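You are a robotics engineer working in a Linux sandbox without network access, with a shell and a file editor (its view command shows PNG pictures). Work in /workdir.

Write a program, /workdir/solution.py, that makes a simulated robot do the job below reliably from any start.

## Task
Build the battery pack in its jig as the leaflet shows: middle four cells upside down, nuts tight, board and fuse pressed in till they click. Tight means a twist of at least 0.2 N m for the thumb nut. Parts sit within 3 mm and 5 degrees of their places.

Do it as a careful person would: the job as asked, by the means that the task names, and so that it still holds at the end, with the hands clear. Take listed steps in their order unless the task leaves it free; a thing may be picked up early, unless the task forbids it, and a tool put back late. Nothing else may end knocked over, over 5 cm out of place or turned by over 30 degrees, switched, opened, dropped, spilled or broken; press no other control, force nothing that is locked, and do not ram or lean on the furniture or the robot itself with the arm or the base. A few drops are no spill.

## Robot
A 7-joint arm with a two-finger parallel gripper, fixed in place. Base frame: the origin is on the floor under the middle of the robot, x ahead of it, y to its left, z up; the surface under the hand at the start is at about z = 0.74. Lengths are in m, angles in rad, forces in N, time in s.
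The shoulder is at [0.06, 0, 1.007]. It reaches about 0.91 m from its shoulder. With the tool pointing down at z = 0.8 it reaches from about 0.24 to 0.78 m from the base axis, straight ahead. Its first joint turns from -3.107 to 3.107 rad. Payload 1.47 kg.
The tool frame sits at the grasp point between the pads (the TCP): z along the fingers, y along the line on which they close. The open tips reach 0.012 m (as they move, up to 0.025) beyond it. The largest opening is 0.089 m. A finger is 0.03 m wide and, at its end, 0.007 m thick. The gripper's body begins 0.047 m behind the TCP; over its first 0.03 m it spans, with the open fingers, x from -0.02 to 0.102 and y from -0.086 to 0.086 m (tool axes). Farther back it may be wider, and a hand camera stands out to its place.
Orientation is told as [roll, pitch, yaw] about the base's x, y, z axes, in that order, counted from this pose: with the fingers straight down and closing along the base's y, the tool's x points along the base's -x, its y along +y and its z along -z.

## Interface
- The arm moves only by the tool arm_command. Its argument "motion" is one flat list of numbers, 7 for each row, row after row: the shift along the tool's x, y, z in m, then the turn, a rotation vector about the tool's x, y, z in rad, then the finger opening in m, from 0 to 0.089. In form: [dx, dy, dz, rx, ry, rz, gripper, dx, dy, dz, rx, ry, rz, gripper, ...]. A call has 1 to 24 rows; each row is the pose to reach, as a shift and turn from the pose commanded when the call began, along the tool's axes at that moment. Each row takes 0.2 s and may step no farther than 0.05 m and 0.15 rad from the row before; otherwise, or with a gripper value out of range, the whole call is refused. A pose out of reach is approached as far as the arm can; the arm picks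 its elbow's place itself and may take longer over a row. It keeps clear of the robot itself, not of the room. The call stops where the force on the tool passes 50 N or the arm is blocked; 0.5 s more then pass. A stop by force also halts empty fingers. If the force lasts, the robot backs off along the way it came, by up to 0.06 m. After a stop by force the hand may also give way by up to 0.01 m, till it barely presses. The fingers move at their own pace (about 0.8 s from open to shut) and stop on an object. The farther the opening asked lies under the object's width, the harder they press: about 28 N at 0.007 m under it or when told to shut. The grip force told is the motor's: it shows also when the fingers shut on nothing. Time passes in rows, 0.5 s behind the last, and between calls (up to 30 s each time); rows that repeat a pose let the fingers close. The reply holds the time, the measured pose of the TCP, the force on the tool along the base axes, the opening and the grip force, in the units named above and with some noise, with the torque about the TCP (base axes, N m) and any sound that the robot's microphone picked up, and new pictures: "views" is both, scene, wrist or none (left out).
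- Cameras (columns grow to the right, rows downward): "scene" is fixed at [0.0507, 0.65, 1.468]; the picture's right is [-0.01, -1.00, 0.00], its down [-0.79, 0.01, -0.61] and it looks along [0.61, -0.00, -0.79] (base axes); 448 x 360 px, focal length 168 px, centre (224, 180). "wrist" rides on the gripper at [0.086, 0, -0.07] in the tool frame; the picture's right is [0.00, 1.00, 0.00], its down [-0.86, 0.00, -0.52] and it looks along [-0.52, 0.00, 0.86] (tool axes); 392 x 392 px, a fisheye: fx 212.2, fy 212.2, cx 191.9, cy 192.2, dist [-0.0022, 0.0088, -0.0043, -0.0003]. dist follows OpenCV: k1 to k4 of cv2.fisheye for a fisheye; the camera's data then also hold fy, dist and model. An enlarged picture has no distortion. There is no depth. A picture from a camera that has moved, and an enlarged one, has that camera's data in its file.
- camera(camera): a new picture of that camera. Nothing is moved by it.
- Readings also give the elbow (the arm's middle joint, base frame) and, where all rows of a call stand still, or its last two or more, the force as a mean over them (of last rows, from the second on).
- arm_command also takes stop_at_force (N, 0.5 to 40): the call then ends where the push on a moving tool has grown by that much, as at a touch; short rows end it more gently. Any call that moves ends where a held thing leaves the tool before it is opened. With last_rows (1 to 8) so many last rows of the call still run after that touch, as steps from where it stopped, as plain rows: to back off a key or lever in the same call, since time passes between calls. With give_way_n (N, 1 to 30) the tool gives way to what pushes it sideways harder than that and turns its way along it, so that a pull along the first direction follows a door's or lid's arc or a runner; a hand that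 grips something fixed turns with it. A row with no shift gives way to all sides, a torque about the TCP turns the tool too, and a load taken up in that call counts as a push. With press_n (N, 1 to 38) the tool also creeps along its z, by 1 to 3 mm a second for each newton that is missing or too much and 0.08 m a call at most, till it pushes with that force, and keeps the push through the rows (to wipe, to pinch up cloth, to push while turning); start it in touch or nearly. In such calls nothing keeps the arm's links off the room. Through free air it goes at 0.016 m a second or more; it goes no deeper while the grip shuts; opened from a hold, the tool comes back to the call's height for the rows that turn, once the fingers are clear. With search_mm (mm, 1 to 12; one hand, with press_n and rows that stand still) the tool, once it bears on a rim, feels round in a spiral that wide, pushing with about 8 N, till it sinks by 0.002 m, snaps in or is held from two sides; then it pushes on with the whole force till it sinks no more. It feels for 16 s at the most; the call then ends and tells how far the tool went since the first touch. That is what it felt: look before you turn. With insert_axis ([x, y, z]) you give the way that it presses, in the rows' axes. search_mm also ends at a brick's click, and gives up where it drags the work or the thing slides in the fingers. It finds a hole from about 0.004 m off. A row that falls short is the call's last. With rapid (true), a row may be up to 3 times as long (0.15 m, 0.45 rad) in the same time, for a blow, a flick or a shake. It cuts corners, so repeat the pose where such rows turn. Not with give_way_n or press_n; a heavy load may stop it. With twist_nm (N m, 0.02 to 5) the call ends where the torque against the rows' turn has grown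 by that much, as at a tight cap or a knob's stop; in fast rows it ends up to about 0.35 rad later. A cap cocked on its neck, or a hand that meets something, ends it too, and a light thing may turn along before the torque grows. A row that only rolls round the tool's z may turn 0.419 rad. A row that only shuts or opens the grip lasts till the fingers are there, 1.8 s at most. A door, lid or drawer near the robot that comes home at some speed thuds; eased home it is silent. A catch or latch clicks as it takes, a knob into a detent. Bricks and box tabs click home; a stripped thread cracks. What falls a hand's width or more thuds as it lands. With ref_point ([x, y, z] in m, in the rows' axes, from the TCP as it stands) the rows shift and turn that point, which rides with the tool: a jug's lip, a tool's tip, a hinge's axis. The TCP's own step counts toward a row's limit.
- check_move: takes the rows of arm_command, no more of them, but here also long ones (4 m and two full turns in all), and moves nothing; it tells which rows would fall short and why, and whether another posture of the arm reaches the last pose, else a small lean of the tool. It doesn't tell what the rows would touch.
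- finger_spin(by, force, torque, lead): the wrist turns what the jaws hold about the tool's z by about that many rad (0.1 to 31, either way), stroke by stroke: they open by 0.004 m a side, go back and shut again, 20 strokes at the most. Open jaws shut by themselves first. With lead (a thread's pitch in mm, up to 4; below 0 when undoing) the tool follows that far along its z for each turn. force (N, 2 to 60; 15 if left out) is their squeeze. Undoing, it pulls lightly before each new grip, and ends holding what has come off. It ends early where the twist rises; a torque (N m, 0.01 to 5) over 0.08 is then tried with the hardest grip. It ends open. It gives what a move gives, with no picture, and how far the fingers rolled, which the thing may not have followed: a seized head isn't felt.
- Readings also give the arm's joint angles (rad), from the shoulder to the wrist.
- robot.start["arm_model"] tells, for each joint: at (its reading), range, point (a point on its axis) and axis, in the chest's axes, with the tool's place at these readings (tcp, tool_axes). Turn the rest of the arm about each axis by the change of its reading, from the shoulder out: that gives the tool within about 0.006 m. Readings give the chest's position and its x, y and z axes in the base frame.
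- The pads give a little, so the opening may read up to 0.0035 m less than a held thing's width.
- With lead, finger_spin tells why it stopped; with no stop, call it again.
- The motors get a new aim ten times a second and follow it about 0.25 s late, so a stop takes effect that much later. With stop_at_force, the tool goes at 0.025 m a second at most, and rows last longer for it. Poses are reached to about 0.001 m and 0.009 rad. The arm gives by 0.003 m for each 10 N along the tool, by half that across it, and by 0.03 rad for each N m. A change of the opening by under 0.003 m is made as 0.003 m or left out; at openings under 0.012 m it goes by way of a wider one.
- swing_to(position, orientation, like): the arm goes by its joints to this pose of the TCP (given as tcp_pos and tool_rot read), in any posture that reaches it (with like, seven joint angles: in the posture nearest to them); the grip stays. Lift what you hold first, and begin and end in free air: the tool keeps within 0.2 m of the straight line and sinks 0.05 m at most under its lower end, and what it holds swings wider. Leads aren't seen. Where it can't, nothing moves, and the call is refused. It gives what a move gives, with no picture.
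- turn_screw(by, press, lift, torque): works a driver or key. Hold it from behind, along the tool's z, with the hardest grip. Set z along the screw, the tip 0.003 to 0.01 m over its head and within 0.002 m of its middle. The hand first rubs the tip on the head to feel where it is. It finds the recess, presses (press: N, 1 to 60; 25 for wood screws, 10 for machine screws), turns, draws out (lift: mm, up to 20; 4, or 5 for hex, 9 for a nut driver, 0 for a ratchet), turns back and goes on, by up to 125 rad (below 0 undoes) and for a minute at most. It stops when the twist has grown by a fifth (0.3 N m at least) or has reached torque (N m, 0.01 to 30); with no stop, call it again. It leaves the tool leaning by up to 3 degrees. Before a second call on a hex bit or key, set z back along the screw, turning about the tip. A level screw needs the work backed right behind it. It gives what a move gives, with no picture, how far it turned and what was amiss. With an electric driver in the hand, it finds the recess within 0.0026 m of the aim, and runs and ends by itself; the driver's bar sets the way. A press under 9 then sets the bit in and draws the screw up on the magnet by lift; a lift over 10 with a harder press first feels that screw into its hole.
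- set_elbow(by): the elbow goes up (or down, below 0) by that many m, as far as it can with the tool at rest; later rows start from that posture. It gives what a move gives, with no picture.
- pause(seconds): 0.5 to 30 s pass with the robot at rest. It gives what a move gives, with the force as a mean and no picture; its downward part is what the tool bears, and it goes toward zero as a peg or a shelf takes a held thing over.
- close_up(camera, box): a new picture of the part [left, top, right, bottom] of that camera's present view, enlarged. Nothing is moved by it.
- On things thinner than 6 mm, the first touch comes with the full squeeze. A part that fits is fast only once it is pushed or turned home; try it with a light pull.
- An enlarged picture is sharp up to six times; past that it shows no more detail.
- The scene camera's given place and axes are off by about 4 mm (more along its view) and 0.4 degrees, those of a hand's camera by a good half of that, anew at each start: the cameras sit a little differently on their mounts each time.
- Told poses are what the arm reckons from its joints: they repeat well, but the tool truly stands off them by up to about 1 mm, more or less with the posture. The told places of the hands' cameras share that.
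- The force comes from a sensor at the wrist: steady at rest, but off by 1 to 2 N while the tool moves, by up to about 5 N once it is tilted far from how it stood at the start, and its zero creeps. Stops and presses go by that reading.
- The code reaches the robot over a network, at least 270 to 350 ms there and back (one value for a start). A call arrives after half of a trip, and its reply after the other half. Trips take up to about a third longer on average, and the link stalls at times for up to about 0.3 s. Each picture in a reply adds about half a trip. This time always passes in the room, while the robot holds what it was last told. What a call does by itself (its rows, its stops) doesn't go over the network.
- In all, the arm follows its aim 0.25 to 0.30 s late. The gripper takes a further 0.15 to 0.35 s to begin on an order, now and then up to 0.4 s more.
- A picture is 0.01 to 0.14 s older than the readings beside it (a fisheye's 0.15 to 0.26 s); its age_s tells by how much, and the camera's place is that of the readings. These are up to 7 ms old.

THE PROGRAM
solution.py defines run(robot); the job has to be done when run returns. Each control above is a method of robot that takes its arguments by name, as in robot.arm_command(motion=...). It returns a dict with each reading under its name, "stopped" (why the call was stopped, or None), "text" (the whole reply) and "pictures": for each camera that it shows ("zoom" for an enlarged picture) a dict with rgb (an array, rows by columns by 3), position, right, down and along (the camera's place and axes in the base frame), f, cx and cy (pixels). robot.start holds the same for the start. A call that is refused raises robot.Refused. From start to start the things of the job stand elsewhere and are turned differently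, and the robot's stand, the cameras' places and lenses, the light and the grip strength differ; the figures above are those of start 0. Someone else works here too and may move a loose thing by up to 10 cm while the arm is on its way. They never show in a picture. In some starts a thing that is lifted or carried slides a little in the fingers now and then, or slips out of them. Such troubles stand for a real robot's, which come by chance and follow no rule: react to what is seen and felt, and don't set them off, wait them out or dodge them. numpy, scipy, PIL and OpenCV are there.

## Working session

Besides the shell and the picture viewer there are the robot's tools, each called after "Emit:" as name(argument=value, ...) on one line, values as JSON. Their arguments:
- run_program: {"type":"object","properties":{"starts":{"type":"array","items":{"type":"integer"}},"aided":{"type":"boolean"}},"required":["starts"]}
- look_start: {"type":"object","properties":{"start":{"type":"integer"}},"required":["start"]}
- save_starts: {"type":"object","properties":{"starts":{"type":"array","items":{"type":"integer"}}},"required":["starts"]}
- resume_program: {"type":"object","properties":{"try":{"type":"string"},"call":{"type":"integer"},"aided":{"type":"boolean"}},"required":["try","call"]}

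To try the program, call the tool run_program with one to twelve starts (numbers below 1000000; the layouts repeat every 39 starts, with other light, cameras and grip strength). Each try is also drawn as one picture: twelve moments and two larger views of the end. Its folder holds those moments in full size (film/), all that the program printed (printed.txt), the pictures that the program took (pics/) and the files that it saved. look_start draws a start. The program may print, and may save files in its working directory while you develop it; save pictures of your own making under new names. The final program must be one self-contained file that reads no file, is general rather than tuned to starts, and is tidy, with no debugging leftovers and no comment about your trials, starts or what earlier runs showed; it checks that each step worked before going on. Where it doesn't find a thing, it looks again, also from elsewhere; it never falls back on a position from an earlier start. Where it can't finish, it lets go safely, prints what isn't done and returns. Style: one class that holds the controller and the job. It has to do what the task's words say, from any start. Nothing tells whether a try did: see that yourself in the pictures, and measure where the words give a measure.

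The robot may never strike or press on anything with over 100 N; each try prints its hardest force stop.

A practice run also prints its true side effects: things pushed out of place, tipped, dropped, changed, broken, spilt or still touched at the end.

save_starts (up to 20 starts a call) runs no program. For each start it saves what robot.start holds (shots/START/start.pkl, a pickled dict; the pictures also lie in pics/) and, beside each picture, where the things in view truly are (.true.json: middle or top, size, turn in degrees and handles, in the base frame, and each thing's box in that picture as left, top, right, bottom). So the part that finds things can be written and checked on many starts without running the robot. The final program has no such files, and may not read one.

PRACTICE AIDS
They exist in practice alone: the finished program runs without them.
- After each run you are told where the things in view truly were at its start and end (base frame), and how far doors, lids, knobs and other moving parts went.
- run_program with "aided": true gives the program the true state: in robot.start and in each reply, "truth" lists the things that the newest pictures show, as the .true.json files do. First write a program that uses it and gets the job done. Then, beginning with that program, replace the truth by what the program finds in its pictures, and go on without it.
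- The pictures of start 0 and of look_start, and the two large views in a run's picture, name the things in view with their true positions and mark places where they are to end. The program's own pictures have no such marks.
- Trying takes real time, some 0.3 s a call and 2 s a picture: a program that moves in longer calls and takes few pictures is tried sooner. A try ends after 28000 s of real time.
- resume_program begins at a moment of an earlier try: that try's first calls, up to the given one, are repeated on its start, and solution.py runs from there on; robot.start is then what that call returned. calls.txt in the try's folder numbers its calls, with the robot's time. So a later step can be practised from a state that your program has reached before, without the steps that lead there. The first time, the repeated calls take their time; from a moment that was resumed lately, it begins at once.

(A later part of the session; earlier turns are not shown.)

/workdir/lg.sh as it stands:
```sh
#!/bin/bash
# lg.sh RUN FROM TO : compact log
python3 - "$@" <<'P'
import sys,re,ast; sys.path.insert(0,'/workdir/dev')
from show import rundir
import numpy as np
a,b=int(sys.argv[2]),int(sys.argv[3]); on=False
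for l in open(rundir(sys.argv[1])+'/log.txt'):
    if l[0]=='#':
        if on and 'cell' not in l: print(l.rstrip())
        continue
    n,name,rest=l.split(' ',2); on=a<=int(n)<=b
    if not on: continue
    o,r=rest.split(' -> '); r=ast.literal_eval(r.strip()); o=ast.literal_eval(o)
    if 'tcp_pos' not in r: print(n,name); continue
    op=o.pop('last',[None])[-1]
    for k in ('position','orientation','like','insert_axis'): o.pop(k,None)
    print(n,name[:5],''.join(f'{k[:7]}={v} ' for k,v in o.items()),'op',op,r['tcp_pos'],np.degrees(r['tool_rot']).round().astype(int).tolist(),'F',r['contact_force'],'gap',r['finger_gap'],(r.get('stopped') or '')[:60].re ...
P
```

```bash
cd /workdir; tail -90 runs/032_start58/dbg.txt | cut -c1-200
```

```text
== step 6 cell 6 call 156 t 297.5 cpu 17
   insert lying cell drop 0.01 probe 0 0 short -0.0002
== step 7 cell 7 call 194 t 373.0 cpu 20
   insert lying cell drop 0.0 probe 0 0 short 0.0004
== step 8 cell 8 call 231 t 448.1 cpu 22
   insert lying cell drop 0.01 probe 0 0 short -0.0003
== step 9 cell 9 call 271 t 528.6 cpu 25
   insert cell drop 0.012 probe 0 0 short 0.0003
== step 10 cell 10 call 294 t 568.9 cpu 27
   insert cell drop 0.012 probe 0 0 short 0.0003
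== step 11 cell 11 call 312 t 602.7 cpu 28
   insert cell drop 0.012 probe 0 0 short 0.0003
== step 12 cell 12 call 330 t 636.9 cpu 29
   insert cell drop 0.012 probe 0 0 short 0.0006
== step 13 upper cell holder call 348 t 673.0 cpu 30
   insert upper cell holder drop 0.0 probe 0 0 short -0.0003
  [371] sits upper cell holder share 0.97 change [-0.1 -0.6  0. ] [-0.1 -0.  -0. ] at [ 0.6494 -0.0614  0.82  ] | vs upper cell h [-0.6 -1.4  1. ] tilt 0
== step 14 long strip call 371 t 715.5 cpu 31
   insert long copper strip drop 0.0 probe 0 0 short 0.0001
  [389] sits long copper strip share 0.97 change [-0.5 -0.4 -0. ] [-0.1 -0.   0.1] at [ 0.6489 -0.0364  0.8349] | vs long copper  [-0.1 -0.4  0.9] tilt 0
== step 15 short strip call 389 t 744.6 cpu 32
   insert short copper strip drop 0.0 probe 0 0 short 0.0001
  [407] sits short copper strip share 1.00 change [-0.2 -0.7 -0.1] [0.  0.  0.1] at [ 0.6492 -0.1125  0.8349] | vs short copper [-0.8 -1.5  0.9] tilt 0
== step 16 lid call 407 t 774.4 cpu 33
   insert clamp lid drop 0.004 probe 0 0 short 0.0002
  [432] sits clamp lid share 1.00 change [-0.3  0.3  0. ] [-0.  -0.   0.1] at [ 0.6492 -0.0605  0.8295] | vs clamp lid [-0.8 -1.5  0.5] tilt 0
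== step 17 first nut call 432 t 814.7 cpu 34
   insert thumb nut drop 0.0 probe 0 0 short -0.0007
  [472] finger_spin [0.6494, 0.0353, 0.8646] F [-0.2, 0.2, -0.1] gap 0.0384 {'fingers rolled': 16.755, 'strokes': 6}
  [474] finger_spin [0.6506, 0.0354, 0.8634] F [-0.4, 0.1, 0.1] gap 0.0384 {'fingers rolled': 15.708, 'strokes': 6}
  [476] finger_spin [0.6507, 0.0352, 0.8627] F [-0.4, -0.1, 0.0] gap 0.0389 {'stopped': 'the twist at the wrist rose to the torque asked for', 'fingers rolled': 6.318, 'strokes': 5}
== step 18 second nut call 478 t 1066.8 cpu 42
   insert thumb nut drop 0.0 probe 0 0 short 0.0022
  [502] finger_spin [0.6493, -0.1564, 0.8647] F [0.1, 0.0, 0.2] gap 0.0389 {'fingers rolled': 16.755, 'strokes': 6}
  [504] finger_spin [0.6498, -0.156, 0.864] F [-0.1, -0.2, 0.3] gap 0.0389 {'fingers rolled': 15.708, 'strokes': 6}
  [506] finger_spin [0.6496, -0.1562, 0.8635] F [0.2, 0.1, 0.2] gap 0.0396 {'stopped': 'the twist at the wrist rose to the torque asked for', 'fingers rolled': 3.578, 'strokes': 5}
  [508] sits thumb nut share 0.88 change [-0.4  0.3 -2.7] [-0. -0.  0.] at [ 0.6491 -0.1564  0.8394]
== step 19 tightening the first nut again call 508 t 1284.0 cpu 46
  [512] finger_spin [0.6499, 0.0357, 0.8609] F [0.3, 0.0, 0.2] gap 0.0396 {'stopped': 'the twist at the wrist rose to the torque asked for', 'fingers rolled': 0.349, 'strokes': 2}
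== step 20 circuit board call 514 t 1307.1 cpu 46
   insert circuit board drop 0.0 probe 0 0 short 0.0003
   push 12 [ 0.6507 -0.0661  0.8684] [ 1.1 -1.3 11.4] False
   push 23 [ 0.6504 -0.0663  0.868 ] [-0.1 -1.3 24.1] False
   push 34 [ 0.6506 -0.0664  0.8675] [-1.  -1.5 33.6] False
   push 45 [ 0.6508 -0.0662  0.8666] [-1.4 -1.8 45.4] False
  [565] sits circuit board share 1.00 change [-2.4 -1.7 -0.1] [ 0.1 -0.   0.5] at [ 0.6467 -0.0761  0.8416] | vs clamp lid [ -3.3 -17.1  12.6] tilt 0
   fingertips -0.0001
   push 12 [ 0.6499 -0.0635  0.8751] [ 0.9  0.5 10.1] False
   push 23 [ 0.6499 -0.0636  0.875 ] [-0.4  1.1 21.2] False
   push 34 [ 0.6499 -0.0637  0.8749] [-1.4  1.7 32.3] False
   push 45 [ 0.65   -0.0637  0.8749] [-3.5  1.6 43. ] False
circuit board: the circuit board hasn't clicked home
   fingertips -0.0001
   push 12 [ 0.6493 -0.0636  0.8751] [-3.1 -0.9 11.3] False
   push 23 [ 0.6494 -0.0636  0.875 ] [-2.5 -0.3 20.9] False
   push 34 [ 0.6497 -0.0636  0.8749] [-5.1 -0.5 32.4] False
   push 45 [ 0.6496 -0.0635  0.8749] [-4.8 -0.9 42.9] False
circuit board: the circuit board hasn't clicked home
   fingertips -0.0
   push 12 [ 0.6499 -0.0634  0.8751] [-1.8  0.3 10.4] False
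   push 23 [ 0.6499 -0.0634  0.875 ] [-3.6  0.3 21.6] False
   push 34 [ 0.65   -0.0634  0.8749] [-2.3 -0.7 32.6] False
   push 45 [ 0.65   -0.0633  0.8749] [-4.4  0.4 44.2] False
circuit board: the circuit board hasn't clicked home
   fingertips -0.0002
   push 12 [ 0.6498 -0.0634  0.8751] [ 0.5  0.3 10.4] False
   push 23 [ 0.6496 -0.0634  0.875 ] [ 0.1  1.1 21.4] False
   push 34 [ 0.6496 -0.0636  0.8749] [-0.2  0.9 33.2] False
   push 45 [ 0.6495 -0.0637  0.8749] [-1.2  1.6 43.4] False
circuit board: the circuit board hasn't clicked home
   fingertips -0.0
   push 12 [ 0.6495 -0.0639  0.875 ] [-1.9  0.6 10.3] False
   push 23 [ 0.6494 -0.064   0.8749] [-2.6  0.9 21.4] False
   push 34 [ 0.6494 -0.064   0.8749] [-1.3  0.3 32.8] False
   push 45 [ 0.6494 -0.0641  0.8748] [-2.7  0.8 44.2] False
circuit board: the circuit board hasn't clicked home
   fingertips -0.0
   push 12 [ 0.6499 -0.063   0.875 ] [-3.2  0.7 11.7] False
   push 23 [ 0.65   -0.0631  0.8749] [-3.2  1.2 22.4] False
   push 34 [ 0.65   -0.0631  0.8749] [-3.4  1.  32.7] False
   push 45 [ 0.65   -0.063   0.8748] [-2.9  1.  43.6] False
circuit board: the circuit board hasn't clicked home
   fingertips -0.0
   push 12 [ 0.6494 -0.064   0.875 ] [-1.1  0.2 11.3] False
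   push 23 [ 0.6494 -0.064   0.875 ] [-1.6 -0.8 22. ] False
   push 34 [ 0.6494 -0.0639  0.8749] [-1.6 -0.8 33.9] False
   push 45 [ 0.6495 -0.0638  0.8748] [-3.6 -0.8 44.4] False
circuit board: the circuit board hasn't clicked home
== end call 813 t 1706.9 cpu 52
   cells 0
```

```bash
cd /workdir; ./lg.sh 32.58 514 600 | cut -c1-210; grep -n "" runs/032_start58/fits.txt | tail -22 | cut -c1-220
```

```text
514 close_up
515 swing  op None [0.7556, -0.3477, 0.9014] [0, 30, 174] F [-0.1, 1.1, 0.2] gap 0.0497  
516 arm_c rows=2  op 0.05 [0.756, -0.3466, 0.8653] [0, 30, 174] F [0.5, 0.7, 0.7] gap 0.0497  
517 camera
518 close_up
519 arm_c rows=2  op 0.05 [0.7564, -0.3464, 0.9027] [0, 30, 174] F [0.3, 0.8, 0.3] gap 0.0497  
520 swing  op None [0.7849, -0.352, 0.9016] [0, 30, 124] F [-0.2, 1.7, -0.1] gap 0.0497  
521 arm_c rows=3  op 0.05 [0.7931, -0.3568, 0.8372] [0, 30, 125] F [-0.5, 2.1, -0.1] gap 0.0497  
522 camera
523 close_up
524 arm_c rows=5  op 0.0392 [0.7934, -0.3562, 0.8068] [0, 30, 125] F [-0.1, 1.9, 0.1] gap 0.0396  
525 arm_c stop_at=6 rows=11  op 0.0392 [0.7933, -0.3563, 0.7767] [0, 30, 125] F [0.0, 1.9, 0.0] gap 0.0396  
526 arm_c rows=1  op 0.0142 [0.7933, -0.3563, 0.7767] [0, 30, 125] F [0.1, 1.9, 0.0] gap 0.0259  
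527 arm_c rows=4  op 0.0142 [0.7937, -0.3557, 0.802] [0, 30, 125] F [0.1, 1.6, -0.6] gap 0.0259  
528 arm_c rows=4  op 0.0142 [0.7852, -0.3511, 0.9126] [0, 30, 125] F [0.2, 1.8, 0.5] gap 0.0259  
529 swing  op None [0.6494, -0.0668, 0.9118] [0, 30, -90] F [0.8, -1.5, 1.2] gap 0.0259  
530 arm_c rows=1  op 0.0142 [0.6485, -0.0664, 0.8896] [0, 30, -90] F [0.9, -1.5, 1.1] gap 0.0259  
531 close_up
532 arm_c rows=6  op 0.0142 [0.6498, -0.0663, 0.8863] [-1, 30, -90] F [1.0, -1.4, 1.2] gap 0.0259  
533 arm_c stop_at=5 rows=11  op 0.0142 [0.65, -0.0663, 0.8717] [-1, 30, -90] F [1.3, -1.8, 1.1] gap 0.0259  
534 arm_c rows=1  op 0.0142 [0.6502, -0.0663, 0.8687] [-1, 30, -90] F [0.9, -1.5, 1.8] gap 0.0259  
535 arm_c rows=1  op 0.0142 [0.65, -0.0661, 0.8685] [0, 30, -90] F [0.5, -1.3, 5.8] gap 0.0259  
536 arm_c rows=1  op 0.0142 [0.6503, -0.066, 0.8684] [0, 30, -90] F [-0.5, -1.3, 9.2] gap 0.0259  
537 arm_c rows=1  op 0.0142 [0.6506, -0.066, 0.8684] [0, 30, -90] F [0.3, -0.5, 10.3] gap 0.0259  
538 arm_c rows=1  op 0.0142 [0.6507, -0.0661, 0.8684] [0, 30, -90] F [1.1, -1.3, 11.4] gap 0.0259  
539 arm_c rows=1  op 0.0142 [0.6508, -0.0661, 0.8683] [0, 30, -90] F [0.1, -1.0, 14.2] gap 0.0259  
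540 arm_c rows=1  op 0.0142 [0.6508, -0.0662, 0.8682] [0, 30, -90] F [0.7, -1.0, 18.2] gap 0.0259  
541 arm_c rows=1  op 0.0142 [0.6508, -0.0663, 0.8681] [0, 30, -89] F [1.0, -1.3, 21.2] gap 0.0259  
542 arm_c rows=1  op 0.0142 [0.6508, -0.0663, 0.8681] [0, 30, -89] F [1.1, -1.3, 21.0] gap 0.0259  
543 arm_c rows=1  op 0.0142 [0.6505, -0.0663, 0.868] [1, 30, -89] F [3.3, -1.4, 21.7] gap 0.0259  
544 arm_c rows=1  op 0.0142 [0.6504, -0.0663, 0.868] [0, 30, -89] F [-0.1, -1.3, 24.1] gap 0.0259  
545 arm_c rows=1  op 0.0142 [0.6505, -0.0663, 0.8676] [1, 30, -89] F [0.5, -1.1, 27.0] gap 0.0259  
546 arm_c rows=1  op 0.0142 [0.6505, -0.0664, 0.8676] [1, 30, -89] F [1.2, -1.6, 28.8] gap 0.0259  
547 arm_c rows=1  op 0.0142 [0.6505, -0.0664, 0.8675] [1, 30, -89] F [0.1, -1.3, 31.9] gap 0.0259  
548 arm_c rows=1  op 0.0142 [0.6506, -0.0664, 0.8675] [1, 30, -89] F [-1.0, -1.5, 33.6] gap 0.0259  
549 arm_c rows=1  op 0.0142 [0.6507, -0.0663, 0.8674] [1, 30, -89] F [-1.8, -1.9, 37.7] gap 0.0259  
550 arm_c rows=1  op 0.0142 [0.6506, -0.0663, 0.8673] [1, 30, -89] F [-0.5, -1.6, 39.8] gap 0.0259  
551 arm_c rows=1  op 0.0142 [0.6506, -0.0664, 0.8671] [1, 30, -89] F [2.8, -1.4, 30.8] gap 0.0259  
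552 arm_c rows=1  op 0.0142 [0.6508, -0.0662, 0.8666] [1, 30, -89] F [-1.4, -1.8, 45.4] gap 0.0259  
553 arm_c rows=1  op 0.0142 [0.6506, -0.0662, 0.8665] [1, 30, -89] F [4.3, 0.1, 33.0] gap 0.0259  
554 arm_c rows=1  op 0.0142 [0.6486, -0.0671, 0.8664] [1, 30, -89] F [5.7, 0.6, 21.8] gap 0.0259  
555 arm_c rows=1  op 0.0142 [0.648, -0.0672, 0.8664] [1, 30, -89] F [4.5, 0.8, 15.5] gap 0.0259  
556 arm_c rows=1  op 0.0142 [0.6472, -0.0678, 0.8664] [1, 30, -89] F [3.7, 0.7, 10.3] gap 0.0259  
557 arm_c rows=1  op 0.0142 [0.6472, -0.0678, 0.8664] [1, 30, -89] F [4.8, 1.4, 7.2] gap 0.0259  
558 arm_c rows=1  op 0.0142 [0.6472, -0.0678, 0.8665] [0, 30, -89] F [4.5, 0.7, 6.5] gap 0.0259  
559 arm_c rows=1  op 0.0142 [0.6472, -0.0679, 0.8666] [0, 30, -89] F [2.6, 0.6, 4.7] gap 0.0259  
560 arm_c rows=1  op 0.0142 [0.6472, -0.0679, 0.8666] [0, 30, -89] F [2.3, 0.5, 4.7] gap 0.0259  
561 arm_c rows=1  op 0.0142 [0.6472, -0.068, 0.8666] [0, 30, -90] F [3.4, 0.4, 3.1] gap 0.0259  
562 arm_c rows=1  op 0.0322 [0.6453, -0.0696, 0.8662] [0, 30, -90] F [1.1, -1.4, 3.8] gap 0.0319  
563 arm_c rows=2  op 0.0322 [0.6456, -0.0692, 0.8852] [0, 30, -90] F [1.4, -1.7, 1.4] gap 0.0319  
564 arm_c rows=2  op 0.05 [0.6452, -0.069, 0.9261] [0, 30, -90] F [0.8, -1.2, 1.4] gap 0.0499  
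565 close_up
566 arm_c rows=1  op 0.0 [0.6453, -0.069, 0.9259] [0, 30, -90] F [0.8, -1.6, 1.6] gap 0.0  
567 swing  op None [0.6488, -0.0639, 0.8994] [0, 0, 90] F [0.4, 0.2, 0.4] gap 0.0  
568 arm_c rows=1  op 0.0 [0.6492, -0.0638, 0.8951] [0, 0, 90] F [0.4, -0.1, 0.4] gap 0.0  
569 arm_c stop_at=3 rows=13  op 0.0 [0.6494, -0.0637, 0.8752] [0, 0, 90] F [0.3, 0.1, 0.9] gap 0.0 STOP 13: changed by as much  
570 arm_c rows=1  op 0.0 [0.6501, -0.0635, 0.8751] [0, 0, 90] F [-0.9, 0.5, 4.8] gap 0.0  
571 arm_c rows=1  op 0.0 [0.6501, -0.0635, 0.8751] [0, 0, 90] F [-0.6, 0.5, 7.3] gap 0.0  
572 arm_c rows=1  op 0.0 [0.65, -0.0635, 0.8751] [0, 0, 90] F [-0.2, -0.1, 9.2] gap 0.0  
573 arm_c rows=1  op 0.0 [0.6499, -0.0635, 0.8751] [-1, 0, 90] F [0.9, 0.5, 10.1] gap 0.0  
574 arm_c rows=1  op 0.0 [0.65, -0.0635, 0.875] [-1, 0, 90] F [-1.5, 0.7, 14.5] gap 0.0  
575 arm_c rows=1  op 0.0 [0.65, -0.0635, 0.875] [-1, 0, 90] F [-3.2, 1.0, 17.8] gap 0.0  
576 arm_c rows=1  op 0.0 [0.65, -0.0636, 0.875] [-1, 0, 90] F [-1.6, 1.0, 19.5] gap 0.0  
577 arm_c rows=1  op 0.0 [0.65, -0.0636, 0.875] [-1, 0, 90] F [-2.3, 1.0, 20.9] gap 0.0  
578 arm_c rows=1  op 0.0 [0.6499, -0.0636, 0.875] [-1, 0, 90] F [-0.4, 1.1, 21.2] gap 0.0  
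579 arm_c rows=1  op 0.0 [0.65, -0.0636, 0.875] [-1, 0, 90] F [-2.8, 1.4, 25.5] gap 0.0  
580 arm_c rows=1  op 0.0 [0.65, -0.0636, 0.875] [-1, 0, 90] F [-2.9, 0.7, 27.8] gap 0.0  
581 arm_c rows=1  op 0.0 [0.65, -0.0636, 0.8749] [-1, 0, 90] F [-3.2, 1.8, 30.6] gap 0.0  
582 arm_c rows=1  op 0.0 [0.6499, -0.0637, 0.8749] [-2, 0, 90] F [-1.4, 1.7, 32.3] gap 0.0  
583 arm_c rows=1  op 0.0 [0.65, -0.0637, 0.8749] [-2, 0, 90] F [-3.8, 2.1, 36.9] gap 0.0  
584 arm_c rows=1  op 0.0 [0.65, -0.0637, 0.8749] [-2, 0, 90] F [-3.9, 1.4, 39.1] gap 0.0  
585 arm_c rows=1  op 0.0 [0.65, -0.0637, 0.8749] [-2, 0, 90] F [-4.2, 2.2, 41.8] gap 0.0  
586 arm_c rows=1  op 0.0 [0.65, -0.0637, 0.8749] [-2, 0, 90] F [-3.5, 1.6, 43.0] gap 0.0  
587 arm_c rows=1  op 0.0 [0.6497, -0.0637, 0.875] [-2, 0, 90] F [5.4, -0.2, 30.2] gap 0.0  
588 arm_c rows=1  op 0.0 [0.6491, -0.0639, 0.8751] [-2, 0, 90] F [8.6, -0.8, 19.7] gap 0.0  
589 arm_c rows=1  op 0.0 [0.6485, -0.0639, 0.8749] [-1, 0, 90] F [7.3, 0.1, 13.5] gap 0.0  
590 arm_c rows=1  op 0.0 [0.6466, -0.0637, 0.8751] [-1, 0, 90] F [4.5, -0.1, 9.6] gap 0.0  
591 arm_c rows=1  op 0.0 [0.6462, -0.0636, 0.8751] [-1, 0, 90] F [3.2, -0.4, 6.5] gap 0.0  
592 arm_c rows=1  op 0.0 [0.6455, -0.0635, 0.8752] [0, 0, 90] F [2.0, 0.2, 4.7] gap 0.0  
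593 arm_c rows=1  op 0.0 [0.6451, -0.0634, 0.8752] [0, 0, 90] F [1.7, 0.4, 3.7] gap 0.0  
594 arm_c rows=1  op 0.0 [0.6446, -0.0637, 0.875] [0, 0, 90] F [1.8, 0.2, 2.9] gap 0.0  
595 arm_c rows=1  op 0.0 [0.6443, -0.0636, 0.875] [0, 0, 90] F [1.4, -0.9, 2.5] gap 0.0  
596 arm_c rows=2  op 0.0 [0.6439, -0.0635, 0.9042] [0, 0, 90] F [0.2, 0.1, 0.3] gap 0.0  
597 arm_c rows=1  op 0.05 [0.644, -0.0637, 0.9043] [0, 0, 90] F [0.2, 0.1, 0.2] gap 0.0504  
598 arm_c rows=2  op 0.05 [0.644, -0.0637, 0.934] [0, 0, 90] F [0.5, 0.4, 0.1] gap 0.0504  
599 arm_c rows=1  op 0.089 [0.6442, -0.0637, 0.9342] [0, 0, 90] F [0.5, 0.2, 0.1] gap 0.0888  
600 camera
57:  [393] measure short copper strip share 1.00 change [-1.1  0.4  0.1] [0.  0.  5.5] at [ 0.5307 -0.1343  0.7501] | vs short copper [-1.3 -0.3  0.1] tilt 0
58:  [401] hold short copper strip share 0.83 change [ 0.1 -0.3 -0.8] [ 0.7 -0.1 -0.1] at [ 0.6488 -0.1122  0.8463] | vs short copper [-0.2 -0.2  0.3] tilt 1
59:  [407] sits short copper strip share 1.00 change [-0.2 -0.7 -0.1] [0.  0.  0.1] at [ 0.6492 -0.1125  0.8349] | vs short copper [-0.8 -1.5  0.9] tilt 0
60:  [411] measure clamp lid share 0.94 change [-1.4  0.3  0. ] [ 0.   0.  -0.1] at [ 0.5995 -0.3508  0.7605] | vs clamp lid [-0.5 -0.8  0.5] tilt 0
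61:  [414] measure clamp lid share 1.00 change [-0.   0.2  0. ] [ 0.  -0.   0.1] at [ 0.5995 -0.3506  0.7605] | vs clamp lid [-0.5 -0.6  0.5] tilt 0
62:  [422] hold clamp lid share 0.90 change [-0.1 -0.1 -0.2] [-0.  0. -0.] at [ 0.6488 -0.0609  0.8563] | vs clamp lid [-1.2 -0.9 -0.7] tilt 1
63:  [432] sits clamp lid share 1.00 change [-0.3  0.3  0. ] [-0.  -0.   0.1] at [ 0.6492 -0.0605  0.8295] | vs clamp lid [-0.8 -1.5  0.5] tilt 0
64:  [436] measure thumb nut share 1.00 change [-0.2 -0.2 -0. ] [-0.   0.  -6.3] at [0.6186 0.097  0.7475]
65:  [441] measure thumb nut share 1.00 change [ 0.3 -0.3 -0. ] [-0.   0.  10.8] at [0.6189 0.0967 0.7475]
66:  [450] hold thumb nut share 1.00 change [-1.8 -0.4 -0.6] [ 0.1 -0.7  0.1] at [ 0.52   -0.0587  0.8072]
67:  [459] measure thumb nut share 0.95 change [-0.4 -0.3 -0. ] [-0.   0.  83.8] at [ 0.5196 -0.0603  0.7475]
68:  [467] hold thumb nut share 1.00 change [-0.5 -0.3 -0.3] [-0.   0.1  0. ] at [0.6488 0.0348 0.8575]
69:  [478] sits thumb nut share 0.93 change [ 0.3 -0.4 -2. ] [ 0. -0. -0.] at [0.6498 0.0349 0.8393]
70:  [482] measure thumb nut share 1.00 change [-1.7 -0.9 -0. ] [-0.  -0.   6.9] at [0.5235 0.0772 0.7475]
71:  [487] measure thumb nut share 0.95 change [-0.4  0.  -0. ] [ 0.  -0.  -0.1] at [0.523  0.0772 0.7475]
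72:  [495] hold thumb nut share 0.90 change [-0.3 -0.3 -0.3] [-0. -0. -0.] at [ 0.6491 -0.157   0.8576]
73:  [508] sits thumb nut share 0.88 change [-0.4  0.3 -2.7] [-0. -0.  0.] at [ 0.6491 -0.1564  0.8394]
74:  [514] sits thumb nut share 0.88 change [ 0.5  0.1 -0.2] [-0. -0.  0.] at [0.65   0.0354 0.8393]
75:  [518] measure circuit board share 1.00 change [-1.1 -0.1  0. ] [ 0.   0.  -0.1] at [ 0.7888 -0.3501  0.7495]
76:  [523] measure circuit board share 1.00 change [0.4 0.2 0. ] [ 0.  0. -0.] at [ 0.7892 -0.3499  0.7495]
77:  [531] hold circuit board share 0.81 change [ 0.2 -0.4 -1.5] [-0.5  0.   0.1] at [ 0.6484 -0.0749  0.864 ]
78:  [565] sits circuit board share 1.00 change [-2.4 -1.7 -0.1] [ 0.1 -0.   0.5] at [ 0.6467 -0.0761  0.8416] | vs clamp lid [ -3.3 -17.1  12.6] tilt 0
```

```bash
cd /workdir; sed -n '/step 20/,$p' runs/032_start43/dbg.txt | cut -c1-200
```

```text
== step 20 circuit board call 476 t 1233.7 cpu 42
   insert circuit board drop 0.0 probe 0 0 short 0.0005
   push 12 [0.5416 0.3804 0.8646] [0.9 0.2 9.1] False
   push 23 [0.5415 0.3804 0.8643] [ 0.1  0.4 20. ] False
   push 34 [0.5414 0.3804 0.8641] [-2.2 -2.  31.6] False
   push 45 [0.5412 0.3805 0.8627] [-4.5 -2.7 41.7] False
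  [550] sits circuit board share 0.94 change [-2.5 -3.   0.5] [-0.3 -0.1  0.1] at [0.5462 0.3694 0.8425] | vs clamp lid [  9.2 -11.6  13.5] tilt 0
   fingertips -0.0005
   push 12 [0.5417 0.3801 0.875 ] [-1.3 -1.8  9.4] False
   push 23 [0.5416 0.3801 0.8749] [-1.2 -0.9 19.6] False
   push 34 [0.5417 0.3802 0.8749] [-2.3 -1.4 31.3] False
   push 45 [0.5416 0.38   0.8748] [-3.1 -2.6 42.3] False
circuit board: the circuit board hasn't clicked home
   fingertips -0.0005
   push 12 [0.5408 0.3807 0.8751] [-1.8 -1.   9.2] False
   push 23 [0.5409 0.3807 0.875 ] [-3.6 -2.7 20.2] False
   push 34 [0.5409 0.3805 0.8748] [-0.5 -1.3 30.7] False
   push 45 [0.5409 0.3805 0.8747] [-1.4 -1.4 41.7] False
circuit board: the circuit board hasn't clicked home
   fingertips -0.0008
   push 12 [0.5415 0.3801 0.8747] [-2.9 -2.1  8.7] False
   push 23 [0.5416 0.3802 0.8746] [-2.4 -1.2 20.8] False
  [640] arm_command [0.5413, 0.3809, 0.8747] F [-1.9, 0.0, 23.9] gap 0.0 {'heard': 'snap'}
   push 34 [0.5411 0.3818 0.8751] [-0.5  7.1 31. ] True
  [658] sits circuit board share 1.00 change [-0.3  2.2 -0.4] [ 0.2  0.1 -0.1] at [0.5459 0.3715 0.842 ] | vs clamp lid [ 8.9 -9.5 13. ] tilt 0
  [660] sits circuit board share 1.00 change [ 0.3  0.1 -0. ] [ 0.1  0.1 -0. ] at [0.5462 0.3716 0.842 ] | vs clamp lid [ 9.2 -9.4 13. ] tilt 0
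== step 21 fuse call 660 t 1500.7 cpu 47
   plug 0 settled [ 0.11 -0.25  9.81]
   plug 12 [ 0.34 -0.62  5.49] [-0.3 -1.   9.6] False
   plug 15 [ 0.17 -0.63  4.78] [ 0.8  0.8 13.5] False
   plug 18 [ 0.25 -0.59  4.49] [-0.   1.  16.2] False
   plug 21 [ 0.2  -0.58  2.81] [ 0.4  2.1 19.1] False
  [692] arm_command [0.573, 0.3443, 0.8694] F [0.7, 1.3, 13.7] gap 0.0191 {'heard': 'snap'}
   plug 24 [ 0.43 -0.49 -0.54] [-0.2 -1.3 15.7] True
   plug eased [ 0.34 -0.39 -0.61] [ 1.  -1.4  8. ] True
  [701] sits fuse share 0.75 change [0.2 0.2 0.1] [-0.   0.  -0.1] at [0.5577 0.3605 0.8504] | vs short copper [-15.3  16.5  16.4] tilt 0
  [702] sits fuse share 0.75 change [ 0. -0. -0.] [ 0. -0.  0.] at [0.5577 0.3604 0.8504] | vs short copper [-15.3  16.4  16.4] tilt 0
== end call 702 t 1559.1 cpu 48
   cells 0
```

```bash
cd /workdir; for d in runs/03[0-2]_start* runs/02[5-8]_start*; do if grep -q "step 20" $d/dbg.txt 2>/dev/null; then echo "== $d"; sed -n '/step 20/,/step 21/p' $d/dbg.txt | grep -v "== step" | head -9 | cut -c1-130; fi; done 2>/dev/null | head -230
```

```text
== runs/032_start41
  [569] hold circuit board share 0.86 change [-0.5  0.4 -2.2] [-0.1  0.1 -0. ] at [0.3686 0.412  0.865 ]
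   insert circuit board drop 0.0 probe 0 0 short 0.0053
   insert circuit board drop 0.0 probe 1.4 0 short 0.0051
   insert circuit board drop 0.0 probe -1.4 0 short 0.0046
   insert circuit board drop 0.0 probe 0 1.4 short 0.0046
   insert circuit board drop 0.0 probe 0 -1.4 short -0.0007
   push 12 [0.3605 0.4189 0.869 ] [ 0.  -2.  10.5] False
   push 23 [0.3606 0.4192 0.8688] [-2.6 -5.2 22.1] False
  [611] arm_command [0.3603, 0.4187, 0.868] F [-2.7, -5.6, 24.4] gap 0.0259 {'heard': 'snap'}
== runs/032_start43
   insert circuit board drop 0.0 probe 0 0 short 0.0005
   push 12 [0.5416 0.3804 0.8646] [0.9 0.2 9.1] False
   push 23 [0.5415 0.3804 0.8643] [ 0.1  0.4 20. ] False
   push 34 [0.5414 0.3804 0.8641] [-2.2 -2.  31.6] False
   push 45 [0.5412 0.3805 0.8627] [-4.5 -2.7 41.7] False
  [550] sits circuit board share 0.94 change [-2.5 -3.   0.5] [-0.3 -0.1  0.1] at [0.5462 0.3694 0.8425] | vs clamp lid [  9.2 -11
   fingertips -0.0005
   push 12 [0.5417 0.3801 0.875 ] [-1.3 -1.8  9.4] False
   push 23 [0.5416 0.3801 0.8749] [-1.2 -0.9 19.6] False
== runs/032_start44
   insert circuit board drop 0.0 probe 0 0 short -0.0005
   push 12 [0.3979 0.3794 0.866 ] [-1.2  0.5  9.5] False
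   push 23 [0.3981 0.3792 0.8658] [-3.7  0.8 21.3] False
  [555] arm_command [0.3977, 0.3795, 0.8648] F [-5.8, 1.3, 24.1] gap 0.026 {'heard': 'snap'}
   push 34 [0.3978 0.3793 0.8645] [-7.5  3.9 32.1] True
  [570] sits circuit board share 1.00 change [-0.6 -0.3  0.1] [-0.  -0.   0.3] at [0.4056 0.371  0.8409] | vs fused circui [ 0.6 -
  [571] sits circuit board share 1.00 change [0.  0.1 0.1] [0. 0. 0.] at [0.4056 0.3711 0.841 ] | vs fused circui [ 0.6 -0.9  0. ]
== runs/032_start46
   insert circuit board drop 0.0 probe 0 0 short -0.0006
   push 12 [0.3591 0.4188 0.8681] [-0.9 -2.1 10. ] False
  [515] arm_command [0.3587, 0.4185, 0.8667] F [-0.9, -4.8, 19.3] gap 0.026 {'heard': 'snap'}
   push 23 [0.3587 0.4186 0.8667] [-0.7 -4.4 20.5] True
  [524] sits circuit board share 1.00 change [-0.2  0.1  0.1] [-0.   0.  -0.1] at [0.3677 0.4096 0.8421] | vs clamp lid [ 7.7 -7.4
  [525] sits circuit board share 1.00 change [ 0.  -0.1  0. ] [0. 0. 0.] at [0.3677 0.4096 0.8421] | vs clamp lid [ 7.7 -7.4 13.1]
== runs/032_start50
   insert circuit board drop 0.0 probe 0 0 short -0.0006
   push 12 [ 0.6009 -0.2124  0.8656] [-2.9  3.   9.8] False
   push 23 [ 0.6009 -0.2123  0.8655] [-2.7  2.8 21.1] False
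  [547] arm_command [0.6003, -0.2117, 0.8643] F [-7.3, 5.6, 30.9] gap 0.0259 {'heard': 'snap'}
   push 34 [ 0.6004 -0.2117  0.8642] [-7.   5.5 31.5] True
  [558] sits circuit board share 1.00 change [-0.4  0.3  0.2] [ 0. -0.  0.] at [ 0.6005 -0.2226  0.8408] | vs clamp lid [  0.5 -12
  [559] sits circuit board share 1.00 change [ 0. -0.  0.] [-0.  0.  0.] at [ 0.6005 -0.2226  0.8408] | vs clamp lid [  0.5 -12.6 
== runs/032_start53
   insert circuit board drop 0.0 probe 0 0 short -0.0
   push 12 [0.362  0.4178 0.8661] [-0.6 -4.4  9.4] False
  [548] arm_command [0.3623, 0.4177, 0.8648] F [-1.0, -6.6, 19.3] gap 0.0259 {'heard': 'snap'}
   push 23 [0.3623 0.4177 0.8648] [-1.6 -7.7 21.4] True
  [557] sits circuit board share 1.00 change [ 1.  -0.   0.1] [ 0.   0.  -0.2] at [0.3699 0.4096 0.8416] | vs clamp lid [ 8.9 -8.4
  [558] sits circuit board share 1.00 change [-0.1  0.  -0. ] [-0. -0.  0.] at [0.3698 0.4096 0.8416] | vs clamp lid [ 8.8 -8.4 12
== runs/032_start55
circuit board: the fingers didn't close on the circuit board
   insert circuit board drop 0.0 probe 0 0 short -0.0003
   push 12 [0.4324 0.4154 0.8658] [1.1 1.2 9.8] False
   push 23 [0.4324 0.4155 0.8657] [ 0.  -0.3 20.8] False
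  [559] arm_command [0.432, 0.4155, 0.8643] F [-2.2, -1.9, 24.4] gap 0.026 {'heard': 'snap'}
   push 34 [0.432  0.4154 0.8641] [-2.  -1.1 33.2] True
  [574] sits circuit board share 1.00 change [-0.1 -0.1  0.2] [0.  0.  0.3] at [0.4396 0.4076 0.8415] | vs clamp lid [ 8.6 -9.4 12
  [575] sits circuit board share 1.00 change [0.  0.1 0. ] [ 0. -0. -0.] at [0.4396 0.4077 0.8415] | vs clamp lid [ 8.6 -9.3 12.5]
== runs/032_start56
   insert circuit board drop 0.0 probe 0 0 short -0.0003
   push 12 [0.3982 0.3783 0.8668] [-0.1  1.2 10. ] False
  [507] arm_command [0.3985, 0.3785, 0.8659] F [2.0, 2.8, 18.4] gap 0.026 {'heard': 'snap'}
   push 23 [0.3984 0.3784 0.8658] [ 2.7  4.5 21.4] True
  [521] sits circuit board share 1.00 change [1.  0.6 0.1] [-0.   0.  -0.2] at [0.4043 0.3722 0.8409] | vs clamp lid [ 8.3 -9.8 11
  [522] sits circuit board share 1.00 change [0.1 0.  0. ] [ 0. -0. -0.] at [0.4044 0.3722 0.8409] | vs clamp lid [ 8.4 -9.8 11.9]
== runs/032_start57
   insert circuit board drop 0.0 probe 0 0 short 0.0
   push 12 [0.362  0.4166 0.8657] [-1.4 -2.8 10.9] False
  [546] arm_command [0.3619, 0.4165, 0.8647] F [-2.4, -3.9, 21.6] gap 0.026 {'heard': 'snap'}
   push 23 [0.3619 0.4165 0.8647] [-2.4 -3.9 21.6] True
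  [555] sits circuit board share 1.00 change [ 0.3 -0.2  0.1] [-0.  -0.  -0.2] at [0.3696 0.408  0.8407] | vs fused circui [-0.4  
  [556] sits circuit board share 1.00 change [-0.   0.1  0.1] [ 0.  0. -0.] at [0.3696 0.4081 0.8408] | vs fused circui [-0.4  0.1
== runs/032_start58
   insert circuit board drop 0.0 probe 0 0 short 0.0003
   push 12 [ 0.6507 -0.0661  0.8684] [ 1.1 -1.3 11.4] False
   push 23 [ 0.6504 -0.0663  0.868 ] [-0.1 -1.3 24.1] False
   push 34 [ 0.6506 -0.0664  0.8675] [-1.  -1.5 33.6] False
   push 45 [ 0.6508 -0.0662  0.8666] [-1.4 -1.8 45.4] False
  [565] sits circuit board share 1.00 change [-2.4 -1.7 -0.1] [ 0.1 -0.   0.5] at [ 0.6467 -0.0761  0.8416] | vs clamp lid [ -3.3 
   fingertips -0.0001
   push 12 [ 0.6499 -0.0635  0.8751] [ 0.9  0.5 10.1] False
   push 23 [ 0.6499 -0.0636  0.875 ] [-0.4  1.1 21.2] False
== runs/032_start78
   insert circuit board drop 0.0 probe 0 0 short 0.0
   push 12 [0.3948 0.3851 0.8682] [-0.3  0.  10.8] False
   push 23 [0.3948 0.3853 0.8667] [ 0.6  0.3 21.7] False
   push 34 [0.3947 0.3853 0.8666] [-0.2 -1.7 32.6] False
   push 45 [0.3946 0.3852 0.8645] [ 0.6 -1.5 44.3] False
  [573] arm_command [0.3943, 0.3833, 0.8644] F [7.9, 4.3, 18.4] gap 0.0259 {'heard': 'snap'}
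  [585] sits circuit board share 1.00 change [ 0.4 -0.9  0.2] [0.  0.  0.3] at [0.4034 0.3741 0.8416] | vs fused circui [-0.6  1.1
  [586] sits circuit board share 1.00 change [ 0.1 -0.1 -0. ] [-0. -0. -0.] at [0.4034 0.374  0.8416] | vs fused circui [-0.6  1. 
== runs/032_start91
   insert circuit board drop 0.0 probe 0 0 short -0.0005
   push 12 [0.4317 0.4146 0.8651] [-2.   1.9  9.7] False
   push 23 [0.4316 0.4143 0.8648] [-1.3  3.4 21.1] False
  [554] arm_command [0.4315, 0.4148, 0.8636] F [-3.5, 2.4, 26.8] gap 0.026 {'heard': 'snap'}
   push 34 [0.4314 0.4147 0.8635] [-4.7  3.  31.9] True
  [568] sits circuit board share 1.00 change [-0.   0.5  0.1] [-0.  -0.   0.2] at [0.4395 0.4069 0.8407] | vs clamp lid [ 8.5 -9.1
  [569] sits circuit board share 1.00 change [0. 0. 0.] [0. 0. 0.] at [0.4395 0.4069 0.8408] | vs clamp lid [ 8.5 -9.1 11.8] tilt 
== runs/027_start1
  [547] arm_command [0.7815, 0.1167, 0.7976] F [0.0, -0.6, 0.0] gap 0.0141 {'stopped': 'stopped in row 4: the held thing left the 
circuit board: the circuit board slipped out of the fingers
   insert circuit board drop 0.0 probe 0 0 short -0.0004
   push 12 [0.4298 0.3478 0.8702] [ 0.2 -0.5 10.5] False
  [576] arm_command [0.4293, 0.3477, 0.8691] F [-1.0, -3.0, 19.6] gap 0.026 {'heard': 'snap'}
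   push 23 [0.4294 0.3477 0.8691] [-2.5 -3.  21.2] True
   push 34 [0.4294 0.3478 0.869 ] [-2.7 -3.8 32.1] True
  [592] sits circuit board share 1.00 change [ 0.1 -0.   0.2] [ 0.   0.  -0.3] at [0.4396 0.3373 0.8413] | vs fused circui [0.6 0.
  [593] sits circuit board share 1.00 change [0.  0.1 0. ] [ 0. -0.  0.] at [0.4396 0.3374 0.8413] | vs fused circui [0.6 0.4 0.3]
== runs/027_start11
   insert circuit board drop 0.0 probe 0 0 short 0.0003
   push 12 [ 0.601  -0.2112  0.8654] [-4.7 -0.2  9.9] False
   push 23 [ 0.6012 -0.2111  0.8652] [-9.4  1.1 21.6] False
  [525] arm_command [0.6004, -0.2112, 0.8641] F [-13.7, 2.3, 30.4] gap 0.026 {'heard': 'snap'}
   push 34 [ 0.6005 -0.2112  0.8641] [-15.3   2.2  32.5] True
   push 45 [ 0.6011 -0.2114  0.8621] [-20.7   2.8  43. ] True
  [543] sits circuit board share 0.98 change [-0.8 -0.   0.2] [ 0.   0.  -0.4] at [ 0.5999 -0.2215  0.8407] | vs clamp lid [ -0.1 
  [544] sits circuit board share 0.98 change [0.1 0.  0. ] [ 0. -0. -0.] at [ 0.5999 -0.2215  0.8407] | vs clamp lid [ -0.1 -11.5 
== runs/027_start13
  [511] arm_command [0.7801, 0.4213, 0.9097] F [-0.5, -1.5, 0.2] gap 0.0145 {'stopped': 'stopped in row 4: the held thing left the
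circuit board: the circuit board slipped out of the fingers
  [548] hold circuit board share 0.85 change [ 0.7 -0.6  2.2] [ 0.2 -4.   0.1] at [0.4407 0.4065 0.8582]
   insert circuit board drop 0.0 probe 0 0 short 0.0003
   push 12 [0.4317 0.4165 0.8682] [-5.4  0.4 10.8] False
   push 23 [0.432  0.4168 0.8681] [-9.9 -1.1 21.6] False
  [569] arm_command [0.4317, 0.4167, 0.8664] F [-12.0, 1.1, 31.3] gap 0.026 {'heard': 'snap'}
   push 34 [0.4317 0.4166 0.8663] [-11.2   2.7  31.7] True
   push 45 [0.4324 0.4162 0.8628] [-12.6   1.8  43. ] True
== runs/027_start14
   insert circuit board drop 0.0 probe 0 0 short -0.0001
   push 12 [0.3611 0.4174 0.8658] [-2.  -1.4 10.2] False
   push 23 [0.3614 0.4175 0.8655] [-4.2 -1.8 22. ] False
  [533] arm_command [0.361, 0.417, 0.8641] F [-6.4, -3.8, 30.4] gap 0.0259 {'heard': 'snap'}
   push 34 [0.361  0.417  0.8641] [-6.5 -4.1 32.8] True
   push 45 [0.3611 0.417  0.8626] [-8.5 -7.3 43.9] True
  [550] sits circuit board share 1.00 change [-0.9 -0.2  0.2] [ 0.  -0.  -0.1] at [0.3683 0.4085 0.8418] | vs clamp lid [ 8.3 -8.5
  [551] sits circuit board share 1.00 change [ 0. -0.  0.] [-0.  0. -0.] at [0.3684 0.4085 0.8418] | vs clamp lid [ 8.4 -8.5 12.8]
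== runs/027_start16
   insert circuit board drop 0.0 probe 0 0 short -0.0002
   push 12 [0.4319 0.4176 0.8659] [-1.7 -4.6 10.4] False
   push 23 [0.4319 0.4178 0.8657] [-1.4 -6.5 21.4] False
  [532] arm_command [0.4316, 0.4174, 0.8645] F [-4.7, -9.1, 30.1] gap 0.026 {'heard': 'snap'}
   push 34 [0.4316 0.4174 0.8644] [ -4.7 -11.3  33.1] True
   push 45 [0.4315 0.4179 0.8621] [ -7.2 -13.8  43.8] True
  [552] sits circuit board share 1.00 change [ 0.1 -0.3  0.1] [ 0.   0.  -0.4] at [0.4389 0.4091 0.8413] | vs fused circui [-0.1  
  [553] sits circuit board share 1.00 change [-0.1 -0.1 -0.1] [-0. -0. -0.] at [0.4389 0.409  0.8412] | vs fused circui [-0.1 -0. 
== runs/027_start17
   insert circuit board drop 0.0 probe 0 0 short -0.0002
   push 12 [0.3989 0.3781 0.8688] [-2.2 -0.5 11. ] False
   push 23 [0.3989 0.3781 0.8687] [-4.1 -0.3 20.3] False
  [494] arm_command [0.3984, 0.3781, 0.8674] F [-8.1, -1.4, 30.8] gap 0.0261 {'heard': 'snap'}
   push 34 [0.3984 0.3781 0.8674] [-9.3 -1.  32.5] True
   push 45 [0.3989 0.3783 0.8657] [-12.8  -2.4  42.7] True
  [510] sits circuit board share 1.00 change [0.  0.3 0.2] [-0.  -0.   0.1] at [0.4045 0.3712 0.8413] | vs clamp lid [ 8.5 -9.8 12
  [511] sits circuit board share 1.00 change [-0.2  0.  -0.1] [0. 0. 0.] at [0.4044 0.3712 0.8412] | vs clamp lid [ 8.4 -9.8 12.2]
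== runs/027_start18
   tumbled 517 [[-0.944, -0.322, -0.072, 0.65], [-0.042, -0.099, 0.994, 0.219], [-0.327, 0.942, 0.079, 0.753]] 0.00262351342812898
   tumbled 530 [[0.966, 0.254, -0.042, 0.651], [-0.012, 0.206, 0.978, 0.218], [0.258, -0.945, 0.202, 0.754]] 0.002564726422128355
   insert circuit board drop 0.0 probe 0 0 short -0.0003
   push 12 [0.3612 0.4181 0.8652] [ 2.8 -6.7  9.3] False
   push 23 [0.3611 0.4182 0.8645] [  2.9 -10.6  20.1] False
  [560] arm_command [0.3612, 0.4174, 0.8636] F [4.1, -13.3, 23.8] gap 0.026 {'heard': 'snap'}
   push 34 [0.3611 0.4176 0.8635] [  4.3 -19.1  31.8] True
   push 45 [0.3609 0.4181 0.8625] [  4.7 -23.5  41.9] True
  [578] sits circuit board share 1.00 change [ 1.  -0.4  0.1] [-0.  -0.  -0.4] at [0.3692 0.4091 0.8412] | vs clamp lid [ 9.2 -8.9
== runs/027_start19
  [520] hold circuit board share 0.87 change [ 0.6 -0.2  3.6] [ 0.  -6.7 -0.1] at [ 0.651  -0.0739  0.8576]
   insert circuit board drop 0.0 probe 0 0 short -0.0004
   push 12 [ 0.6504 -0.059   0.8691] [-1.9  2.7 10.6] False
  [535] arm_command [0.6501, -0.0586, 0.8678] F [-4.9, 4.2, 20.1] gap 0.026 {'heard': 'snap'}
   push 23 [ 0.6501 -0.0586  0.8678] [-5.1  4.9 21.2] True
   push 34 [ 0.6502 -0.0587  0.8676] [-8.7  6.7 31.9] True
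  [551] sits circuit board share 1.00 change [-0.6  0.2  0.2] [ 0. -0. -0.] at [ 0.6502 -0.0733  0.8413] | vs clamp lid [  0.2 -12
  [552] sits circuit board share 1.00 change [-0.1 -0.   0. ] [ 0. -0. -0.] at [ 0.6501 -0.0734  0.8413] | vs clamp lid [  0.1 -12
== runs/027_start4
   insert circuit board drop 0.0 probe 0 0 short -0.0003
   push 12 [0.539  0.381  0.8657] [-0.3 -0.5 10.2] False
   push 23 [0.5391 0.3814 0.8651] [-4.8 -3.2 21.3] False
  [507] arm_command [0.5388, 0.3811, 0.8644] F [-6.3, -2.6, 23.7] gap 0.0259 {'heard': 'snap'}
   push 34 [0.539  0.3812 0.8644] [-10.1  -5.9  33. ] True
   push 45 [0.5392 0.3812 0.862 ] [-11.   -6.9  43. ] True
  [528] sits circuit board share 1.00 change [-0.  -0.3 -0. ] [-0.  -0.   0.1] at [0.5467 0.3727 0.8411] | vs clamp lid [ 8.7 -9.3
  [529] sits circuit board share 1.00 change [0.  0.1 0. ] [0. 0. 0.] at [0.5467 0.3727 0.8412] | vs clamp lid [ 8.7 -9.3 12.2] ti
== runs/027_start5
   insert circuit board drop 0.0 probe 0 0 short 0.0002
   push 12 [0.3964 0.3807 0.8659] [0.3 3.1 9.5] False
  [528] arm_command [0.3959, 0.3813, 0.8647] F [0.4, 3.8, 15.5] gap 0.026 {'heard': 'snap'}
   push 23 [0.3958 0.3809 0.8646] [ 0.7  7.  20.9] True
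   push 34 [0.3962 0.3804 0.8642] [-2.9  6.9 31.3] True
  [547] sits circuit board share 1.00 change [0.4 1.6 0.2] [0.  0.  0.1] at [0.4036 0.3735 0.8412] | vs clamp lid [ 7.6 -8.5 12.2]
  [548] sits circuit board share 0.99 change [ 0.1 -0.1 -0.1] [-0. -0. -0.] at [0.4038 0.3734 0.8411] | vs clamp lid [ 7.8 -8.6 12
== runs/027_start6
   insert circuit board drop 0.0 probe 0 0 short -0.0
   push 12 [0.4324 0.3455 0.8678] [-0.4 -1.9  9.1] False
   push 23 [0.4325 0.3456 0.8676] [ 1.   0.5 20.3] False
  [571] arm_command [0.4305, 0.3464, 0.8665] F [-2.5, 0.5, 31.6] gap 0.026 {'heard': 'snap'}
   push 34 [0.4305 0.3464 0.8665] [-2.5  0.5 31.6] True
   push 45 [0.4309 0.3462 0.8646] [-9.7  1.6 42.2] True
  [587] sits circuit board share 1.00 change [-1.3  0.1  0.2] [ 0.  0. -0.] at [0.4394 0.3369 0.8426] | vs clamp lid [ 8.4 -9.1 13
  [588] sits circuit board share 1.00 change [ 0.   0.1 -0. ] [-0. -0.  0.] at [0.4395 0.337  0.8426] | vs clamp lid [ 8.5 -9.  13
== runs/027_start8
   insert circuit board drop 0.0 probe 0 0 short -0.0002
   push 12 [0.3966 0.3821 0.8659] [ 3.  -3.8 10.5] False
   push 23 [0.3966 0.3823 0.8657] [ 3.4 -5.6 20.5] False
  [534] arm_command [0.3968, 0.3814, 0.864] F [5.4, -7.9, 31.6] gap 0.0261 {'heard': 'snap'}
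   push 34 [0.3968 0.3814 0.864 ] [ 5.4 -7.9 31.6] True
   push 45 [0.3964 0.3818 0.8627] [  5.6 -11.3  43.4] True
  [554] sits circuit board share 1.00 change [ 0.2 -0.2  0. ] [-0.  -0.  -0.5] at [0.4034 0.3736 0.841 ] | vs clamp lid [ 8.4 -8.4
  [555] sits circuit board share 1.00 change [ 0.1 -0.1 -0. ] [-0. -0. -0.] at [0.4035 0.3736 0.8409] | vs clamp lid [ 8.5 -8.4 11
== runs/028_start39
   insert circuit board drop 0.0 probe 0 0 short 0.0046
   push 12 [0.395  0.3823 0.868 ] [2.7 1.4 9.3] False
   push 23 [0.3949 0.3824 0.8678] [ 1.5  0.9 19.9] False
  [541] arm_command [0.3954, 0.3827, 0.8666] F [-0.3, -1.1, 26.6] gap 0.026 {'heard': 'snap'}
   push 34 [0.3951 0.3824 0.8664] [ 2.4  2.6 31.1] True
  [557] sits circuit board share 1.00 change [ 0.3  0.3 -0. ] [-0.  -0.  -0.3] at [0.4038 0.3735 0.8403] | vs clamp lid [ 8.8 -8.5
  [558] sits circuit board share 1.00 change [0.1 0.1 0.2] [ 0.  0. -0.] at [0.4039 0.3736 0.8405] | vs clamp lid [ 8.9 -8.4 11.5]
== runs/028_start40
   insert circuit board drop 0.0 probe 0 0 short -0.0001
   push 12 [0.4326 0.3448 0.8652] [-3.6  2.   9.2] False
  [525] arm_command [0.4319, 0.3449, 0.8639] F [-3.9, 5.4, 18.6] gap 0.0261 {'heard': 'snap'}
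   push 23 [0.4319 0.3449 0.8638] [-5.6  4.9 21.8] True
  [536] sits circuit board share 1.00 change [-0.1  0.7  0.1] [-0.  -0.   0.1] at [0.4403 0.3369 0.8413] | vs clamp lid [ 9.3 -9.1
  [537] sits circuit board share 1.00 change [-0.  -0.  -0.1] [-0. -0. -0.] at [0.4403 0.3369 0.8413] | vs clamp lid [ 9.3 -9.1 12
== runs/028_start45
   insert circuit board drop 0.0 probe 0 0 short -0.0006
   push 12 [0.433  0.3462 0.8677] [-4.  -0.7 10.1] False
  [566] arm_command [0.4323, 0.3461, 0.8666] F [-5.3, -2.0, 16.6] gap 0.0259 {'heard': 'snap'}
   push 23 [0.4324 0.3462 0.8666] [-7.2 -1.9 21.3] True
```

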